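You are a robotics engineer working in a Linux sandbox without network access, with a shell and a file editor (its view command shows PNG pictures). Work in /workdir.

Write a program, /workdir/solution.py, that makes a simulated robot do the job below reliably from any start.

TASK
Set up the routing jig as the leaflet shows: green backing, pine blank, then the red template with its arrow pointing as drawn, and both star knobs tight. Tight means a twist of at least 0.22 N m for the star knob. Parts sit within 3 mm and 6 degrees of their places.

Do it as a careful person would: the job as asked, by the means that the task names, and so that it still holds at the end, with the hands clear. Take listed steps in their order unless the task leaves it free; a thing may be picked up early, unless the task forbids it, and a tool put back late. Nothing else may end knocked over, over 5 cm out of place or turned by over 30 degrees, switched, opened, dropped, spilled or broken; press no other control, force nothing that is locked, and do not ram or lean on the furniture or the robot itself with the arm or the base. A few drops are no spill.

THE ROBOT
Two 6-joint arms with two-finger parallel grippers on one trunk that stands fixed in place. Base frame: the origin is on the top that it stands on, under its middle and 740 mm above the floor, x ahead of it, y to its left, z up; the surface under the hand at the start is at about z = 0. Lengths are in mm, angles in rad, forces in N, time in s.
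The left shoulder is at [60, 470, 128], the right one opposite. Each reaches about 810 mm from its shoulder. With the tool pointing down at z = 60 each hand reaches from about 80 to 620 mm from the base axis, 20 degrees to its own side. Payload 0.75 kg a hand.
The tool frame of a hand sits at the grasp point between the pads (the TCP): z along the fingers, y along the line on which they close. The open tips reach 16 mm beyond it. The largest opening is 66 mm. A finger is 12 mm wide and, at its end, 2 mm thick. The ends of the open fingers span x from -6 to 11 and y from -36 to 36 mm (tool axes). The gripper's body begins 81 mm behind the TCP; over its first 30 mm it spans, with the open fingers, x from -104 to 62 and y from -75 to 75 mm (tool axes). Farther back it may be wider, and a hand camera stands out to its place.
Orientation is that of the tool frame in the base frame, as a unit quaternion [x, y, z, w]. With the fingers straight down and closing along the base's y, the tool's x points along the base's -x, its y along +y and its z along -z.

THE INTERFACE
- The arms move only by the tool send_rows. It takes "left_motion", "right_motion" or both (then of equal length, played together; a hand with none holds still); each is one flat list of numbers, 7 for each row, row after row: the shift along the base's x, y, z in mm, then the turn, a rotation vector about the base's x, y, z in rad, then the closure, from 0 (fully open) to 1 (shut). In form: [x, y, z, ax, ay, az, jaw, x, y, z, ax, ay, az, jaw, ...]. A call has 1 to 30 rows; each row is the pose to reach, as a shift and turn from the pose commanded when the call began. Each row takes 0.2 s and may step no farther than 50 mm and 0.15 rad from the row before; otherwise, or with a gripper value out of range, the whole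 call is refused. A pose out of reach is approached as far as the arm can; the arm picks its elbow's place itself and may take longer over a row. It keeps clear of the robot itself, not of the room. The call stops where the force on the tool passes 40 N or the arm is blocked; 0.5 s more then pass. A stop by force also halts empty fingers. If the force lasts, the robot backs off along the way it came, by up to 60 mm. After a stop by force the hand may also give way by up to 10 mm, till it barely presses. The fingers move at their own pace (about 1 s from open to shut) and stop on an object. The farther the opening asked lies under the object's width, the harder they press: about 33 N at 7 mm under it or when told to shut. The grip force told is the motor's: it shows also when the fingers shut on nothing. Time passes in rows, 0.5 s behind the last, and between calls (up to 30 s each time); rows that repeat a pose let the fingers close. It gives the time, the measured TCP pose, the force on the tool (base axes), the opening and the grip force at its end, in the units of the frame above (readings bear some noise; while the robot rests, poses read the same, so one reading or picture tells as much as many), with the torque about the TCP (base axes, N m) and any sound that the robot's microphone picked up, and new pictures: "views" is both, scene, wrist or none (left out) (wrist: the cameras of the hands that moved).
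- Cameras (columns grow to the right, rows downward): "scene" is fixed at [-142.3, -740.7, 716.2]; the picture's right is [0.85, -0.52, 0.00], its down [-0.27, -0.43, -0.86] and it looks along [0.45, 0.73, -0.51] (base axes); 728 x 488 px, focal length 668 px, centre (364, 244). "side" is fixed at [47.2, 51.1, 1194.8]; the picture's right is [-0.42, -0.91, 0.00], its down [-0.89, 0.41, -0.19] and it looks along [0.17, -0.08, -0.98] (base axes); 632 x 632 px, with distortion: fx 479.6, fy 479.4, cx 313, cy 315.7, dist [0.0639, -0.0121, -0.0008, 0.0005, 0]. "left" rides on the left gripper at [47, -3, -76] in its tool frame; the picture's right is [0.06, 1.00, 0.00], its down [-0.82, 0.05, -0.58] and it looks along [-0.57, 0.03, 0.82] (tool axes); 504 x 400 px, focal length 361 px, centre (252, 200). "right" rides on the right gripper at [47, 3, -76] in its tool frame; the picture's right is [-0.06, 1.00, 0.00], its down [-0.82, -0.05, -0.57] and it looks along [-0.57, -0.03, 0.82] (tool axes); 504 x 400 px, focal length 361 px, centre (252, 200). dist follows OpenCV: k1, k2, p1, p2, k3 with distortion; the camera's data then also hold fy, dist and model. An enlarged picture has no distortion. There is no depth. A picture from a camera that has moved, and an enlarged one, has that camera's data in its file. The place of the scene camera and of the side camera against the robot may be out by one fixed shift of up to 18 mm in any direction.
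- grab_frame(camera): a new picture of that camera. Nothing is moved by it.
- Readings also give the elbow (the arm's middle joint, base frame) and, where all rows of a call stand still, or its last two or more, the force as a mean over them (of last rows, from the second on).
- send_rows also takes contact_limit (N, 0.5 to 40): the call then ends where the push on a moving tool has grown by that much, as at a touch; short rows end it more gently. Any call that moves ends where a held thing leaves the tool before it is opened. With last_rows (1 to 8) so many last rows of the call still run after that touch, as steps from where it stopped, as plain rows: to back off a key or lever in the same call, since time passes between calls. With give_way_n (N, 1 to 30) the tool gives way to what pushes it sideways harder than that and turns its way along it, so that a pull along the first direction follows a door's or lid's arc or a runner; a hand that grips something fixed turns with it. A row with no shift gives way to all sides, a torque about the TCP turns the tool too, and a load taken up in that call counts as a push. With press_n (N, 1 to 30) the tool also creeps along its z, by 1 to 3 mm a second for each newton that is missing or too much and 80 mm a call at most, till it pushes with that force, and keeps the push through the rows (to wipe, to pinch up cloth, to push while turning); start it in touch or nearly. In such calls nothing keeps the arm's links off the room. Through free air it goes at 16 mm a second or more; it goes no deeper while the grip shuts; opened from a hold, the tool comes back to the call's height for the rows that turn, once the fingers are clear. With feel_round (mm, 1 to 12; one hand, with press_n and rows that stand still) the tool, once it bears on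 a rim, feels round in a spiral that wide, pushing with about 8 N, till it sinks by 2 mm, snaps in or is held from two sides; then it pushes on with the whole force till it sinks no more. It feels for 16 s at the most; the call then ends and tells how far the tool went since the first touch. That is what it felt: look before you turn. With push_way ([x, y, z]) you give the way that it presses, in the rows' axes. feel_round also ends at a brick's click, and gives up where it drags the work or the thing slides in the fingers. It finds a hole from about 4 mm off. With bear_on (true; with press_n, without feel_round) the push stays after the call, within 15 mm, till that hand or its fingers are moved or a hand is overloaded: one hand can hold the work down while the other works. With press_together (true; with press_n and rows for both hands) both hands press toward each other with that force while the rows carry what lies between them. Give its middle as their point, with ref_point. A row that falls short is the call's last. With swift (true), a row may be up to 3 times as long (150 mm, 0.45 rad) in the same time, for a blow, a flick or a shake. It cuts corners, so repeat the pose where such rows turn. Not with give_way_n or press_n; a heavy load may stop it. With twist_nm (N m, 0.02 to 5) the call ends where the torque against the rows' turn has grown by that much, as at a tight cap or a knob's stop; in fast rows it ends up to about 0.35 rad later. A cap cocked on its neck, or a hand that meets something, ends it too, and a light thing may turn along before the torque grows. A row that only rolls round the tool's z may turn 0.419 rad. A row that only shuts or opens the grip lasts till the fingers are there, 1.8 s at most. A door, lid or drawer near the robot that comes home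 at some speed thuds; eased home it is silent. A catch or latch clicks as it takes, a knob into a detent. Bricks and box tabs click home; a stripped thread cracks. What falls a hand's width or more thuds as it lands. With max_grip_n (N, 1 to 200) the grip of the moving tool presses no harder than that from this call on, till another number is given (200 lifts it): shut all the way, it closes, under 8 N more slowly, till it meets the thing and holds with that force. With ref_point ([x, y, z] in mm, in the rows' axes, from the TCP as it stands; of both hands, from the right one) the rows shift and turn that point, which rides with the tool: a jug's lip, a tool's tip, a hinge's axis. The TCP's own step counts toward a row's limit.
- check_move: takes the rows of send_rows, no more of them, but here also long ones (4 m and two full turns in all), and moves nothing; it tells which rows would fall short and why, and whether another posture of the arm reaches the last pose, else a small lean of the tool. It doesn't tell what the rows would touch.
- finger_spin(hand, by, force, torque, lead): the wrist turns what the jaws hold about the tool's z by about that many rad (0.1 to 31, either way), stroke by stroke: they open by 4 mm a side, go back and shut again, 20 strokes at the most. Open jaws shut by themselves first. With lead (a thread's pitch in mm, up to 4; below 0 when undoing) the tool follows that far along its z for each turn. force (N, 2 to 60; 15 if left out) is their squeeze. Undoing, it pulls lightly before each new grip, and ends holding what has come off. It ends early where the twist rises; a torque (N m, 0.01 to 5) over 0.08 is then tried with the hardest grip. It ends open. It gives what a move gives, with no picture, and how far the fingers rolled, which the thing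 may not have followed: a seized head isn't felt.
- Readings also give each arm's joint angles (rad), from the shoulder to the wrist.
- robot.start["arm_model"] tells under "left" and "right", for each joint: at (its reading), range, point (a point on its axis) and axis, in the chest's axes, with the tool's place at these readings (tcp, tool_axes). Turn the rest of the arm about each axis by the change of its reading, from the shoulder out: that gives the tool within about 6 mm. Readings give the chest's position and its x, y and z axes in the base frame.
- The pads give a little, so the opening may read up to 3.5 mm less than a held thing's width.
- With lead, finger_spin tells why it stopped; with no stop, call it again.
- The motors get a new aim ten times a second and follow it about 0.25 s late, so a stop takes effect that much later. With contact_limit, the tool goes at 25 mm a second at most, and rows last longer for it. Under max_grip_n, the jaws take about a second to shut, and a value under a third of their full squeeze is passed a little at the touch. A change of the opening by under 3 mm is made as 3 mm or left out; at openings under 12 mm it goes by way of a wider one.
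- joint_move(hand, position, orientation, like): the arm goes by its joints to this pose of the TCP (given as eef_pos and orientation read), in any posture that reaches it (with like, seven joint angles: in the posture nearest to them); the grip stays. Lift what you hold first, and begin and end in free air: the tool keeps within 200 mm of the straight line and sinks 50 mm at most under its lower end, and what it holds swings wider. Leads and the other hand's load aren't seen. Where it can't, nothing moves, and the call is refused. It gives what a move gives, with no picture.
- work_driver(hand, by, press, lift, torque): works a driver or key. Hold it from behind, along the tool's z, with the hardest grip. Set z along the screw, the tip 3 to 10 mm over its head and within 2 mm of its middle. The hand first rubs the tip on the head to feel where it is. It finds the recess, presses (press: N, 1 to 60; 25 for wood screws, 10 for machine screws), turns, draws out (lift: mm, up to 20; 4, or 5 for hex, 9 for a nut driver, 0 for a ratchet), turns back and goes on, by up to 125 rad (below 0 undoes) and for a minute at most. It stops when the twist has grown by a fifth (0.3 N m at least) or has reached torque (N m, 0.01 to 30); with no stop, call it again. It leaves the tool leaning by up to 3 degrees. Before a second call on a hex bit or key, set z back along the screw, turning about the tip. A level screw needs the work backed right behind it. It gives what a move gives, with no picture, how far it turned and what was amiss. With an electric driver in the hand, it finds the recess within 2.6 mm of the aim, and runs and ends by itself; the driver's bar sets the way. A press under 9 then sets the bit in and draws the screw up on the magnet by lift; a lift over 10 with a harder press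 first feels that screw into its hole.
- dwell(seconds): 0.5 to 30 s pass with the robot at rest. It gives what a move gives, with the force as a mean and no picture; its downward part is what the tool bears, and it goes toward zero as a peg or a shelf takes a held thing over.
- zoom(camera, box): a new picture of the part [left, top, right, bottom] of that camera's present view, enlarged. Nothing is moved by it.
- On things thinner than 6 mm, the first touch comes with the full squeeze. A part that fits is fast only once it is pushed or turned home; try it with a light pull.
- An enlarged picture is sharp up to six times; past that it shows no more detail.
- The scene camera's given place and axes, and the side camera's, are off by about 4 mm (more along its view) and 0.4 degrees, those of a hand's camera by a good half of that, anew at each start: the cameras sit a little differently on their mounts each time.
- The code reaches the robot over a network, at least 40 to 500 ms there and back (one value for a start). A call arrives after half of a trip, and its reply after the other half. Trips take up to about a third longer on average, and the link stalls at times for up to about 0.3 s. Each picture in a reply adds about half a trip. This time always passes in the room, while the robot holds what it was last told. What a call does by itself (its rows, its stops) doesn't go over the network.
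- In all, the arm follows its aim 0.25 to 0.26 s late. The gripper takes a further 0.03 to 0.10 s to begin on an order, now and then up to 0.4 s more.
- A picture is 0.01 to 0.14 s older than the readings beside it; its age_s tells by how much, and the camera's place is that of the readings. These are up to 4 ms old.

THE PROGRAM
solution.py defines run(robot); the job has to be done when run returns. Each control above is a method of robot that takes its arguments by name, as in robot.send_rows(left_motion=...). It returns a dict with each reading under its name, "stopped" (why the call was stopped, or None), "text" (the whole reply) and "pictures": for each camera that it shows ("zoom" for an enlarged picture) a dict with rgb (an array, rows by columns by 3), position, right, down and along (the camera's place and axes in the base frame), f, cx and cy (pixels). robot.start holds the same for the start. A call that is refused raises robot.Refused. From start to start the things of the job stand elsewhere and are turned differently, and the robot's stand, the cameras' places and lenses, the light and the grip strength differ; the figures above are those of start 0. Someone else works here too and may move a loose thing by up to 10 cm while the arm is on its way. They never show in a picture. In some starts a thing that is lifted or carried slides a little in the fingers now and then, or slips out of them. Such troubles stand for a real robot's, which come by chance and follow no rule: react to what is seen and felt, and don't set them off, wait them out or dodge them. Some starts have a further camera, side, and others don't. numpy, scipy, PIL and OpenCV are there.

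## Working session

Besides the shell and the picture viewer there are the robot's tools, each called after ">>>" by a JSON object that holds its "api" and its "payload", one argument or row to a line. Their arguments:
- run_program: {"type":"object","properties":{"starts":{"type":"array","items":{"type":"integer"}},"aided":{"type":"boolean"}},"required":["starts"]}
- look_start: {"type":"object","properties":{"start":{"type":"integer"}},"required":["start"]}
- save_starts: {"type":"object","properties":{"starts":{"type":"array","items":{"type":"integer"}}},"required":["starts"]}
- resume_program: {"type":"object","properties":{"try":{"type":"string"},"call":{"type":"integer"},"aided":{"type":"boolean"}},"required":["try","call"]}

Start 0 reads:
time: 0.0
left_eef_pos: [288.2, 353.6, 282.2]
left_orientation: [0.001, 1.0, 0.004, -0.008]
left_force: [0.4, -0.9, -0.1]
left_wrist_torque: [-0.01, -0.04, 0.0]
left_grip_width: 65.9
left_grip_force: 0.0
left_joint angles: [0.473, -0.312, 0.0, 1.716, -0.002, 1.758, 0.469]
left_elbow: [28.0, 486.0, 432.0]
right_eef_pos: [394.5, -470.3, 202.1]
right_orientation: [0.0, 1.0, -0.001, -0.01]
right_force: [-0.6, -0.3, 0.0]
right_wrist_torque: [0.0, -0.04, 0.02]
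right_grip_width: 65.9
right_grip_force: 0.1
right_joint angles: [0.002, -0.065, 0.0, 1.733, -0.002, 1.492, 0.0]
right_elbow: [100.0, -469.7, 431.2]
chest position: [0.1, 0.1, 127.9]
chest axes: [[1.0, 0.0, 0.0], [0.0, 1.0, 0.0], [0.0, 0.0, 1.0]]
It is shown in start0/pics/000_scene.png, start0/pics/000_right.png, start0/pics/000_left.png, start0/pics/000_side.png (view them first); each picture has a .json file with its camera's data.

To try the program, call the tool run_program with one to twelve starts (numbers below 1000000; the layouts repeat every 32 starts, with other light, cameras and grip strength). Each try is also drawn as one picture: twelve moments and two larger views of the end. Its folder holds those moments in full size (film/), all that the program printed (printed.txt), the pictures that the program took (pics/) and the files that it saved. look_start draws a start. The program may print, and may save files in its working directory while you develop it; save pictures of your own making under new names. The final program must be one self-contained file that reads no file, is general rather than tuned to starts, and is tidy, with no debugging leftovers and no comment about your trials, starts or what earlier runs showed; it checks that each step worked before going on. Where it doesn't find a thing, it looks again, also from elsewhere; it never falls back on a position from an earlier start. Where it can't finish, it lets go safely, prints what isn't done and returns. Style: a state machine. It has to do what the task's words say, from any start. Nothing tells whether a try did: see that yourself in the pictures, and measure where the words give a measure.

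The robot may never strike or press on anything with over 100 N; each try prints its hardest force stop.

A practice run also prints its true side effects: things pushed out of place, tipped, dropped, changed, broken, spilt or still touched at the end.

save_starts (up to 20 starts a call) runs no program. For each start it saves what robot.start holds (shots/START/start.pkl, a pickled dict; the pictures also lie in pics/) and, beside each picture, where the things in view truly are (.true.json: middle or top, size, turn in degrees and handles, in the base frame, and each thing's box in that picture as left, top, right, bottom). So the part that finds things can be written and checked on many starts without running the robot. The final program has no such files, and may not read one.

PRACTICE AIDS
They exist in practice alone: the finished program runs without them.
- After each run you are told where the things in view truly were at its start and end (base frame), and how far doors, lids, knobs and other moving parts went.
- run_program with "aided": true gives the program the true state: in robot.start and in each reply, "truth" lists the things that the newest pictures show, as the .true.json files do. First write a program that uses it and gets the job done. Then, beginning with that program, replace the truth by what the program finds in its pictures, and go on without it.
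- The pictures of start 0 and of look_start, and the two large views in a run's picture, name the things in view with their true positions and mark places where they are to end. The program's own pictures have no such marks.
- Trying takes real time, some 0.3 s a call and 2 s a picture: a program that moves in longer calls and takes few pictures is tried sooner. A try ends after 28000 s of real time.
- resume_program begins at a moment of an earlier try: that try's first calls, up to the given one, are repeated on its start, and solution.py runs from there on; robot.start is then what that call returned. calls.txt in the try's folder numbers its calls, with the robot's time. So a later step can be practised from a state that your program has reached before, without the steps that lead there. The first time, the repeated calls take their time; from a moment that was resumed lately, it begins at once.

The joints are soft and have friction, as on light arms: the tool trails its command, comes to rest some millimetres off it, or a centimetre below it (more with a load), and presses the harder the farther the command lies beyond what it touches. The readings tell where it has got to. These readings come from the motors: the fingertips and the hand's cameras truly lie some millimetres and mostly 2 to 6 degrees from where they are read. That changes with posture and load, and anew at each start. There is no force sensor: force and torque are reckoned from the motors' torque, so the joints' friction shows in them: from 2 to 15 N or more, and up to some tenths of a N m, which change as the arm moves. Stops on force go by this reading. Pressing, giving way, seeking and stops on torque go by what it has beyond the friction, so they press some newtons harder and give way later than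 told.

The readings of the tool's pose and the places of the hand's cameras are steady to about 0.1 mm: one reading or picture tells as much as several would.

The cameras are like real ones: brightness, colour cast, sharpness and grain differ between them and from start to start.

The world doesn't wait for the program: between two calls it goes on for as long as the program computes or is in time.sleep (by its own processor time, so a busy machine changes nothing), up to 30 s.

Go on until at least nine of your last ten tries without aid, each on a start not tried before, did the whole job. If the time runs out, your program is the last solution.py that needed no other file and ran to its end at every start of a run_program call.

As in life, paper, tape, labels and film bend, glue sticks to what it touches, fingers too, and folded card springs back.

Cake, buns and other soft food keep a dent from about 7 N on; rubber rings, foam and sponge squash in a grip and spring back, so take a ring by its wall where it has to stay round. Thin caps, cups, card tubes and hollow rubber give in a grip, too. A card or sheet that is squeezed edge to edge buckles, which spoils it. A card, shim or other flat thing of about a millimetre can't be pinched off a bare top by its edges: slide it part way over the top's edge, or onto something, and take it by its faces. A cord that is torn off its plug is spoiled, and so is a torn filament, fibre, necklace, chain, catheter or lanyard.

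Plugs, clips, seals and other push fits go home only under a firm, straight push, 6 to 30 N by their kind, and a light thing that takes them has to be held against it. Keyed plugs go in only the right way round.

```bash
cd /workdir; ls -laR . | head -50; cat start0/pics/*.json; nproc; free -g; python3 -c "import cv2, scipy, numpy; print(cv2.__version__, scipy.__version__, numpy.__version__)"; python3 --version
```

```text
.:
total 16
drwxr-xr-x  4 agent agent 4096 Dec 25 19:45 .
drwxr-xr-x 22 root  root  4096 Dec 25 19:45 ..
drwxr-xr-x  2 agent agent 4096 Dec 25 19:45 pics
drwxr-xr-x  3 agent agent 4096 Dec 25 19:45 start0

./pics:
total 8
drwxr-xr-x 2 agent agent 4096 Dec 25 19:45 .
drwxr-xr-x 4 agent agent 4096 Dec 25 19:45 ..

./start0:
total 12
drwxr-xr-x 3 agent agent 4096 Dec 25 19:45 .
drwxr-xr-x 4 agent agent 4096 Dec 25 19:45 ..
drwxr-xr-x 2 agent agent 4096 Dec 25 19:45 pics

./start0/pics:
total 1592
drwxr-xr-x 2 agent agent   4096 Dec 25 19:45 .
drwxr-xr-x 3 agent agent   4096 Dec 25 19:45 ..
-rw-r--r-- 1 agent agent    194 Jan  1  1970 000_left.json
-rw-r--r-- 1 agent agent 227856 Jan  1  1970 000_left.png
-rw-r--r-- 1 agent agent    197 Jan  1  1970 000_right.json
-rw-r--r-- 1 agent agent 274721 Jan  1  1970 000_right.png
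-rw-r--r-- 1 agent agent    197 Jan  1  1970 000_scene.json
-rw-r--r-- 1 agent agent 542503 Jan  1  1970 000_scene.png
-rw-r--r-- 1 agent agent    273 Jan  1  1970 000_side.json
-rw-r--r-- 1 agent agent 551362 Jan  1  1970 000_side.png
{"position": [243.3, 350.4, 357.6], "right": [-0.0576, 0.9983, 0.009], "down": [0.8257, 0.0425, 0.5625], "along": [0.5612, 0.0399, -0.8268], "f": 360.7, "cx": 252.0, "cy": 200.0, "age_s": 0.035}{"position": [347.8, -466.9, 279.0], "right": [0.0592, 0.9982, -0.0046], "down": [0.8282, -0.0464, 0.5586], "along": [0.5574, -0.0368, -0.8295], "f": 360.7, "cx": 252.0, "cy": 200.0, "age_s": 0.05}{"position": [-142.3, -740.7, 716.2], "right": [0.8515, -0.5244, 0.0], "down": [-0.2674, -0.4342, -0.8602], "along": [0.4511, 0.7325, -0.5099], "f": 668.4, "cx": 364.0, "cy": 244.0, "age_s": 0.097}{"position": [47.2, 51.1, 1194.8], "right": [-0.4159, -0.9094, 0.0], "down": [-0.8931, 0.4085, -0.1883], "along": [0.1713, -0.0783, -0.9821], "f": 479.6, "cx": 313.0, "cy": 315.7, "fy": 479.4, "dist": [0.0639, -0.0121, -0.0008, 0.0005, 0], "model": "radial", "age_s": 0.04}2
               total        used        free      shared  buff/cache   available
Mem:               3           0           3           0           0           3
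Swap:              0           0           0
4.12.0 1.16.1 2.3.5
Python 3.13.15
```

View /workdir/start0/pics/000_scene.png

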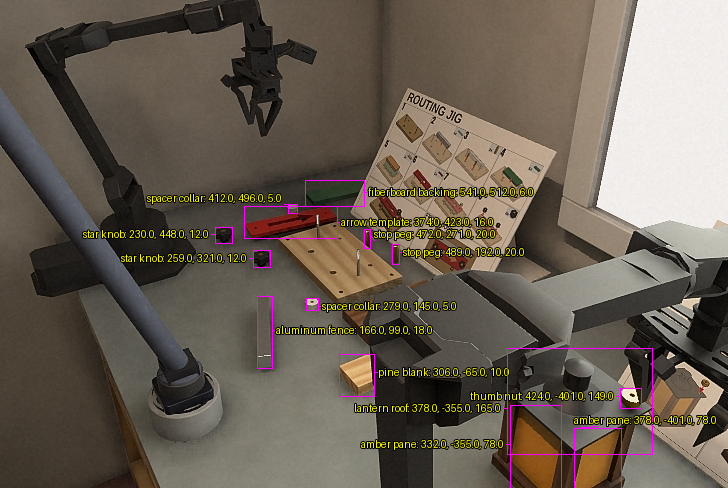

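View /workdir/start0/pics/000_right.png

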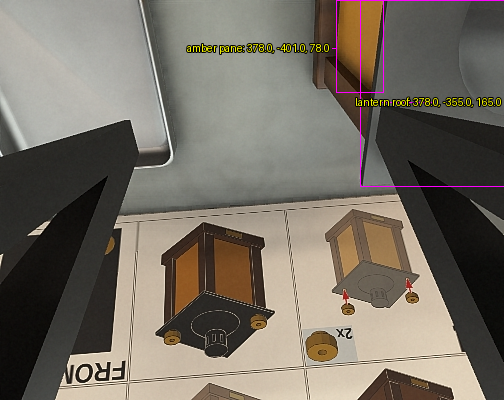

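View /workdir/start0/pics/000_left.png

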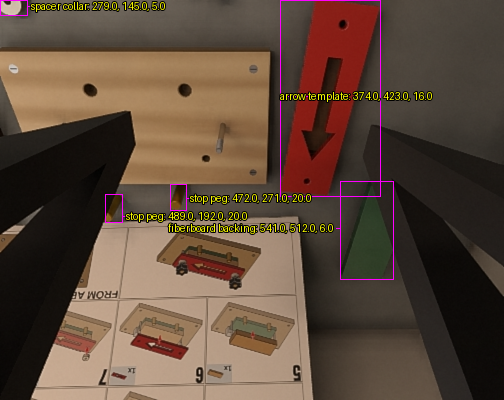

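View /workdir/start0/pics/000_side.png

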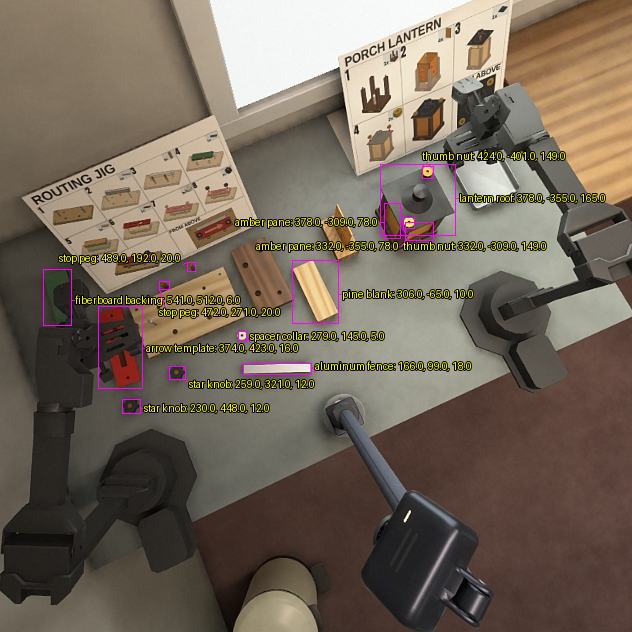

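>>> {"api": "save_starts", "payload": {
  "starts": [0,1,2,3,4,5,6,7,8,9,10,11,12,13,14,15]
}}

```text
shots/0: start.pkl, pics/000_scene.true.json, pics/000_right.true.json, pics/000_left.true.json, pics/000_side.true.json
shots/1: start.pkl, pics/000_scene.true.json, pics/000_right.true.json, pics/000_left.true.json, pics/000_side.true.json
shots/2: start.pkl, pics/000_scene.true.json, pics/000_right.true.json, pics/000_left.true.json, pics/000_side.true.json
shots/3: start.pkl, pics/000_scene.true.json, pics/000_right.true.json, pics/000_left.true.json, pics/000_side.true.json
shots/4: start.pkl, pics/000_scene.true.json, pics/000_right.true.json, pics/000_left.true.json, pics/000_side.true.json
shots/5: start.pkl, pics/000_scene.true.json, pics/000_right.true.json, pics/000_left.true.json, pics/000_side.true.json
shots/6: start.pkl, pics/000_scene.true.json, pics/000_right.true.json, pics/000_left.true.json, pics/000_side.true.json
shots/7: start.pkl, pics/000_scene.true.json, pics/000_right.true.json, pics/000_left.true.json, pics/000_side.true.json
shots/8: start.pkl, pics/000_scene.true.json, pics/000_right.true.json, pics/000_left.true.json, pics/000_side.true.json
shots/9: start.pkl, pics/000_scene.true.json, pics/000_right.true.json, pics/000_left.true.json, pics/000_side.true.json
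shots/10: start.pkl, pics/000_scene.true.json, pics/000_right.true.json, pics/000_left.true.json, pics/000_side.true.json
shots/11: start.pkl, pics/000_scene.true.json, pics/000_right.true.json, pics/000_left.true.json, pics/000_side.true.json
shots/12: start.pkl, pics/000_scene.true.json, pics/000_right.true.json, pics/000_left.true.json, pics/000_side.true.json
shots/13: start.pkl, pics/000_scene.true.json, pics/000_right.true.json, pics/000_left.true.json, pics/000_side.true.json
shots/14: start.pkl, pics/000_scene.true.json, pics/000_right.true.json, pics/000_left.true.json, pics/000_side.true.json
shots/15: start.pkl, pics/000_scene.true.json, pics/000_right.true.json, pics/000_left.true.json, pics/000_side.true.json
```

```bash
cd /workdir; ls -R shots | head -40; ls pics | head
```

```text
shots:
0
1
10
11
12
13
14
15
2
3
4
5
6
7
8
9

shots/0:
pics
start.pkl

shots/0/pics:
000_left.json
000_left.png
000_left.true.json
000_right.json
000_right.png
000_right.true.json
000_scene.json
000_scene.png
000_scene.true.json
000_side.json
000_side.png
000_side.true.json

shots/1:
pics
start.pkl
```

>>> {"api": "save_starts", "payload": {
  "starts": [16,17,18,19,20,21,22,23,24,25,26,27,28,29,30,31]
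}}

```text
shots/16: start.pkl, pics/000_scene.true.json, pics/000_right.true.json, pics/000_left.true.json, pics/000_side.true.json
shots/17: start.pkl, pics/000_scene.true.json, pics/000_right.true.json, pics/000_left.true.json, pics/000_side.true.json
shots/18: start.pkl, pics/000_scene.true.json, pics/000_right.true.json, pics/000_left.true.json, pics/000_side.true.json
shots/19: start.pkl, pics/000_scene.true.json, pics/000_right.true.json, pics/000_left.true.json, pics/000_side.true.json
shots/20: start.pkl, pics/000_scene.true.json, pics/000_right.true.json, pics/000_left.true.json, pics/000_side.true.json
shots/21: start.pkl, pics/000_scene.true.json, pics/000_right.true.json, pics/000_left.true.json, pics/000_side.true.json
shots/22: start.pkl, pics/000_scene.true.json, pics/000_right.true.json, pics/000_left.true.json, pics/000_side.true.json
shots/23: start.pkl, pics/000_scene.true.json, pics/000_right.true.json, pics/000_left.true.json, pics/000_side.true.json
shots/24: start.pkl, pics/000_scene.true.json, pics/000_right.true.json, pics/000_left.true.json, pics/000_side.true.json
shots/25: start.pkl, pics/000_scene.true.json, pics/000_right.true.json, pics/000_left.true.json, pics/000_side.true.json
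shots/26: start.pkl, pics/000_scene.true.json, pics/000_right.true.json, pics/000_left.true.json, pics/000_side.true.json
shots/27: start.pkl, pics/000_scene.true.json, pics/000_right.true.json, pics/000_left.true.json, pics/000_side.true.json
shots/28: start.pkl, pics/000_scene.true.json, pics/000_right.true.json, pics/000_left.true.json, pics/000_side.true.json
shots/29: start.pkl, pics/000_scene.true.json, pics/000_right.true.json, pics/000_left.true.json, pics/000_side.true.json
shots/30: start.pkl, pics/000_scene.true.json, pics/000_right.true.json, pics/000_left.true.json, pics/000_side.true.json
shots/31: start.pkl, pics/000_scene.true.json, pics/000_right.true.json, pics/000_left.true.json, pics/000_side.true.json
```

```bash
cd /workdir; cat shots/0/pics/000_side.true.json; echo; echo; cat shots/0/pics/000_scene.true.json; python3 -c "
import pickle
d=pickle.load(open('shots/0/start.pkl','rb'))
for k,v in d.items():
    if k=='pictures':
        for c,p in v.items(): print(c,{a:(b if a!='rgb' else b.shape) for a,b in p.items()})
    else: print(k,repr(v))
"
```

```text
{"time_s": 0.0, "things": [{"name": "aluminum fence", "centre": [166.0, 99.0, 18.0], "size": [160.0, 20.0, 35.0], "yaw": -113.0, "tilt": 0, "foot_top_z": [0.0, 35.0], "box": [243, 363, 311, 374]}, {"name": "fiberboard backing", "centre": [541.0, 512.0, 6.0], "size": [150.0, 56.0, 12.0], "yaw": -5.0, "tilt": 0, "foot_top_z": [0.0, 12.0], "box": [43, 269, 71, 325]}, {"name": "pine blank", "centre": [306.0, -65.0, 10.0], "size": [150.0, 56.0, 19.0], "yaw": -179.0, "tilt": 0, "foot_top_z": [0.0, 19.0], "box": [292, 260, 338, 323]}, {"name": "arrow template", "centre": [374.0, 423.0, 16.0], "size": [192.0, 54.0, 8.0], "yaw": -6.0, "tilt": 0, "foot_top_z": [12.0, 20.0], "box": [98, 306, 142, 388]}, {"name":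 "stop peg", "centre": [472.0, 271.0, 20.0], "size": [12.0, 12.0, 40.0], "yaw": 157.0, "tilt": 0, "foot_top_z": [0.0, 40.0], "box": [159, 281, 169, 289]}, {"name": "spacer collar", "centre": [279.0, 145.0, 5.0], "size": [22.0, 22.0, 10.0], "yaw": -176.0, "tilt": 0, "foot_top_z": [0.0, 10.0], "box": [238, 331, 246, 340]}, {"name": "stop peg", "centre": [489.0, 192.0, 20.0], "size": [12.0, 12.0, 40.0], "yaw": 24.0, "tilt": 0, "foot_top_z": [0.0, 40.0], "box": [187, 262, 195, 271]}, {"name": "spacer collar", "centre": [412.0, 496.0, 5.0], "size": [22.0, 22.0, 10.0], "yaw": 138.0, "tilt": 0, "foot_top_z": [0.0, 10.0]}, {"name": "star knob", "centre": [230.0, 448.0, 12.0], "size": [36.0, 32.0, 24.0], "yaw": 61.0, "tilt": 0, "foot_top_z": [0.0, 24.0], "box": [122, 399, 140, 413]}, {"name": "star knob", "centre": [259.0, 321.0, 12.0], "size": [36.0, 32.0, 24.0], "yaw": -114.0, "tilt": 0, "foot_top_z": [0.0, 24.0], "box": [169, 366, 185, 379]}, {"name": "thumb nut", "centre": [424.0, -401.0, 149.0], "size": [24.0, 24.0, 14.0], "yaw": -90.0, "tilt": 0, "foot_top_z": [142.0, 156.0], "box": [422, 166, 433, 178]}, {"name": "lantern roof", "centre": [378.0, -355.0, 165.0], "size": [128.0, 128.0, 54.0], "yaw": -90.0, "tilt": 0, "foot_top_z": [138.0, 192.0], "box": [380, 164, 455, 235]}, {"name": "amber pane", "centre": [378.0, -401.0, 78.0], "size": [83.0, 3.0, 119.0], "yaw": 0.0, "tilt": 0, "foot_top_z": [18.0, 137.0]}, {"name": "thumb nut", "centre": [332.0, -309.0, 149.0], "size": [24.0, 24.0, 14.0], "yaw": -90.0, "tilt": 0, "foot_top_z": [142.0, 156.0], "box": [403, 217, 414, 228]}, {"name": "amber pane", "centre": [332.0, -355.0, 78.0], "size": [83.0, 3.0, 119.0], "yaw": -90.0, "tilt": 0, "foot_top_z": [18.0, 137.0], "box": [405, 222, 433, 240]}, {"name": "amber pane", "centre":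 [378.0, -309.0, 78.0], "size": [83.0, 3.0, 119.0], "yaw": -180.0, "tilt": 0, "foot_top_z": [18.0, 137.0], "box": [384, 203, 400, 238]}]}

{"time_s": 0.0, "things": [{"name": "aluminum fence", "centre": [166.0, 99.0, 18.0], "size": [160.0, 20.0, 35.0], "yaw": -113.0, "tilt": 0, "foot_top_z": [0.0, 35.0], "box": [257, 296, 272, 368]}, {"name": "fiberboard backing", "centre": [541.0, 512.0, 6.0], "size": [150.0, 56.0, 12.0], "yaw": -5.0, "tilt": 0, "foot_top_z": [0.0, 12.0], "box": [305, 180, 364, 206]}, {"name": "pine blank", "centre": [306.0, -65.0, 10.0], "size": [150.0, 56.0, 19.0], "yaw": -179.0, "tilt": 0, "foot_top_z": [0.0, 19.0], "box": [339, 354, 374, 396]}, {"name": "arrow template", "centre": [374.0, 423.0, 16.0], "size": [192.0, 54.0, 8.0], "yaw": -6.0, "tilt": 0, "foot_top_z": [12.0, 20.0], "box": [244, 206, 337, 238]}, {"name": "stop peg", "centre": [472.0, 271.0, 20.0], "size": [12.0, 12.0, 40.0], "yaw": 157.0, "tilt": 0, "foot_top_z": [0.0, 40.0], "box": [364, 229, 370, 248]}, {"name": "spacer collar", "centre": [279.0, 145.0, 5.0], "size": [22.0, 22.0, 10.0], "yaw": -176.0, "tilt": 0, "foot_top_z": [0.0, 10.0], "box": [306, 298, 318, 310]}, {"name": "stop peg", "centre": [489.0, 192.0, 20.0], "size": [12.0, 12.0, 40.0], "yaw": 24.0, "tilt": 0, "foot_top_z": [0.0, 40.0], "box": [392, 244, 399, 264]}, {"name": "spacer collar", "centre": [412.0, 496.0, 5.0], "size": [22.0, 22.0, 10.0], "yaw": 138.0, "tilt": 0, "foot_top_z": [0.0, 10.0], "box": [288, 204, 297, 213]}, {"name": "star knob", "centre": [230.0, 448.0, 12.0], "size": [36.0, 32.0, 24.0], "yaw": 61.0, "tilt": 0, "foot_top_z": [0.0, 24.0], "box": [215, 227, 232, 243]}, {"name": "star knob", "centre": [259.0, 321.0, 12.0], "size": [36.0, 32.0, 24.0], "yaw": -114.0, "tilt": 0, "foot_top_z": [0.0, 24.0],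 "box": [253, 250, 270, 267]}, {"name": "thumb nut", "centre": [424.0, -401.0, 149.0], "size": [24.0, 24.0, 14.0], "yaw": -90.0, "tilt": 0, "foot_top_z": [142.0, 156.0], "box": [620, 388, 641, 408]}, {"name": "lantern roof", "centre": [378.0, -355.0, 165.0], "size": [128.0, 128.0, 54.0], "yaw": -90.0, "tilt": 0, "foot_top_z": [138.0, 192.0], "box": [507, 348, 652, 454]}, {"name": "amber pane", "centre": [378.0, -401.0, 78.0], "size": [83.0, 3.0, 119.0], "yaw": 0.0, "tilt": 0, "foot_top_z": [18.0, 137.0], "box": [574, 428, 621, 488]}, {"name": "thumb nut", "centre": [332.0, -309.0, 149.0], "size": [24.0, 24.0, 14.0], "yaw": -90.0, "tilt": 0, "foot_top_z": [142.0, 156.0]}, {"name": "amber pane", "centre": [332.0, -355.0, 78.0], "size": [83.0, 3.0, 119.0], "yaw": -90.0, "tilt": 0, "foot_top_z": [18.0, 137.0], "box": [510, 405, 561, 488]}, {"name": "amber pane", "centre": [378.0, -309.0, 78.0], "size": [83.0, 3.0, 119.0], "yaw": -180.0, "tilt": 0, "foot_top_z": [18.0, 137.0]}]}stopped None
text 'time: 0.0\nleft_eef_pos: [288.2, 353.6, 282.2]\nleft_orientation: [0.001, 1.0, 0.004, -0.008]\nleft_force: [0.4, -0.9, -0.1]\nleft_wrist_torque: [-0.01, -0.04, 0.0]\nleft_grip_width: 65.9\nleft_grip_force: 0.0\nleft_joint angles: [0.473, -0.312, 0.0, 1.716, -0.002, 1.758, 0.469]\nleft_elbow: [28.0, 486.0, 432.0]\nright_eef_pos: [394.5, -470.3, 202.1]\nright_orientation: [0.0, 1.0, -0.001, -0.01]\nright_force: [-0.6, -0.3, 0.0]\nright_wrist_torque: [0.0, -0.04, 0.02]\nright_grip_width: 65.9\nright_grip_force: 0.1\nright_joint angles: [0.002, -0.065, 0.0, 1.733, -0.002, 1.492, 0.0]\nright_elbow: [100.0, -469.7, 431.2]\nchest position: [0.1, 0.1, 127.9]\nchest axes: [[1.0, 0.0, 0.0], [0.0, 1.0, 0.0], [0.0, 0.0, 1.0]]'
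time 0.0
left_eef_pos [288.2, 353.6, 282.2]
left_orientation [0.001, 1.0, 0.004, -0.008]
left_force [0.4, -0.9, -0.1]
left_wrist_torque [-0.01, -0.04, 0.0]
left_grip_width 65.9
left_grip_force 0.0
left_joint angles [0.473, -0.312, 0.0, 1.716, -0.002, 1.758, 0.469]
left_elbow [28.0, 486.0, 432.0]
right_eef_pos [394.5, -470.3, 202.1]
right_orientation [0.0, 1.0, -0.001, -0.01]
right_force [-0.6, -0.3, 0.0]
right_wrist_torque [0.0, -0.04, 0.02]
right_grip_width 65.9
right_grip_force 0.1
right_joint angles [0.002, -0.065, 0.0, 1.733, -0.002, 1.492, 0.0]
right_elbow [100.0, -469.7, 431.2]
chest position [0.1, 0.1, 127.9]
chest axes [[1.0, 0.0, 0.0], [0.0, 1.0, 0.0], [0.0, 0.0, 1.0]]
scene {'position': array([-142.3, -740.7,  716.2]), 'right': array([ 0.8515, -0.5244,  0.    ]), 'down': array([-0.2674, -0.4342, -0.8602]), 'along': array([ 0.4511,  0.7325, -0.5099]), 'f': 668.4, 'cx': 364.0, 'cy': 244.0, 'age_s': 0.097, 'rgb': (488, 728, 3)}
right {'position': array([ 347.8, -466.9,  279. ]), 'right': array([ 0.0592,  0.9982, -0.0046]), 'down': array([ 0.8282, -0.0464,  0.5586]), 'along': array([ 0.5574, -0.0368, -0.8295]), 'f': 360.7, 'cx': 252.0, 'cy': 200.0, 'age_s': 0.05, 'rgb': (400, 504, 3)}
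left {'position': array([243.3, 350.4, 357.6]), 'right': array([-0.0576,  0.9983,  0.009 ]), 'down': array([0.8257, 0.0425, 0.5625]), 'along': array([ 0.5612,  0.0399, -0.8268]), 'f': 360.7, 'cx': 252.0, 'cy': 200.0, 'age_s': 0.035, 'rgb': (400, 504, 3)}
side {'position': array([  47.2,   51.1, 1194.8]), 'right': array([-0.4159, -0.9094,  0.    ]), 'down': array([-0.8931,  0.4085, -0.1883]), 'along': array([ 0.1713, -0.0783, -0.9821]), 'f': 479.6, 'cx': 313.0, 'cy': 315.7, 'fy': 479.4, 'dist': array([ 0.0639, -0.0121, -0.0008,  0.0005,  0.    ]), 'model': 'radial', 'age_s': 0.04, 'rgb': (632, 632, 3)}
arm_model {'left': {'at': [0.47246, -0.31329, 0.0, 1.71583, -0.00105, 1.7579, 0.46949], 'range': [[-3.05433, 3.05433], [-1.81514, 1.22173], [0.0, 0.0], [0.03491, 3.10669], [-3.05433, 3.05433], [-1.8326, 2.19911], [-3.05433, 3.05433]], 'point': [[60.0, 470.0, -48.0], [60.0, 470.0, 0.0], [60.0, 470.0, 0.0], [28.1, 486.3, 303.8], [203.7, 396.5, 337.3], [291.5, 351.7, 354.0], [289.8, 352.7, 249.3]], 'axis': [[0.0, 0.0, -1.0], [0.4551, 0.8904, 0.0], [0.0, 0.0, 0.0], [0.4551, 0.8904, 0.0], [-0.8779, 0.4487, -0.1674], [0.455, 0.8905, 0.001], [0.0164, -0.0095, 0.9998]], 'slides': [False, False, False, False, False, False, False], 'tcp': [288.3, 353.6, 154.3], 'tool_axes': [[-0.9999, 0.002, 0.0156], [0.0021, 1.0, 0.0095], [-0.0156, 0.0095, -0.9998]]}, 'right': {'at': [0.00087, -0.0644, 0.0, 1.73364, -0.00209, 1.49313, -0.00017], 'range': [[-3.05433, 3.05433], [-1.81514, 1.22173], [0.0, 0.0], [0.03491, 3.10669], [-3.05433, 3.05433], [-1.8326, 2.19911], [-3.05433, 3.05433]], 'point': [[60.0, -470.0, -48.0], [60.0, -470.0, 0.0], [60.0, -470.0, 0.0], [100.1, -470.0, 303.2], [299.1, -469.8, 283.6], [398.7, -469.7, 273.8], [396.5, -469.9, 169.0]], 'axis': [[0.0, 0.0, 1.0], [-0.0009, 1.0,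 0.0], [0.0, 0.0, 0.0], [-0.0009, 1.0, 0.0], [0.9952, 0.0009, -0.0983], [-0.0011, 1.0, -0.002], [-0.0207, -0.0021, -0.9998]], 'slides': [False, False, False, False, False, False, False], 'tcp': [394.6, -470.1, 74.1], 'tool_axes': [[-0.9998, -0.0005, 0.0199], [-0.0005, 1.0, -0.002], [-0.0199, -0.0021, -0.9998]]}}
```

```bash
cd /workdir; mkdir -p tmp; cat > tools_montage.py <<'EOF'
import sys, cv2, numpy as np, os
def montage(files, cols, out, scale=1.0, labels=None):
    ims=[]
    for i,f in enumerate(files):
        im=cv2.imread(f) if isinstance(f,str) else f
        if im is None: im=np.zeros((100,100,3),np.uint8)
        im=cv2.resize(im,None,fx=scale,fy=scale,interpolation=cv2.INTER_AREA if scale<1 else cv2.INTER_CUBIC)
        if labels: cv2.putText(im,str(labels[i]),(4,18),0,0.6,(0,255,255),2)
        ims.append(im)
    h=max(i.shape[0] for i in ims); w=max(i.shape[1] for i in ims)
    rows=(len(ims)+cols-1)//cols
    M=np.zeros((rows*h,cols*w,3),np.uint8)
    for k,im in enumerate(ims):
        M[(k//cols)*h:(k//cols)*h+im.shape[0],(k%cols)*w:(k%cols)*w+im.shape[1]]=im
    cv2.imwrite(out,M)
EOF
python3 -c "
from tools_montage import *
for b in range(0,32,8):
    montage([f'shots/{i}/pics/000_scene.png' for i in range(b,b+8)],3,f'tmp/scene{b}.png',0.9,list(range(b,b+8)))
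print([i for i in range(32) if os.path.exists(f'shots/{i}/pics/000_side.png')])
"
```

```text
[0, 1, 2, 3, 4, 5, 6, 7, 8, 9, 10, 11, 12, 13, 14, 15, 16, 17, 18, 19, 20, 21, 22, 23, 24, 25, 26, 27, 28, 29, 30, 31]
```

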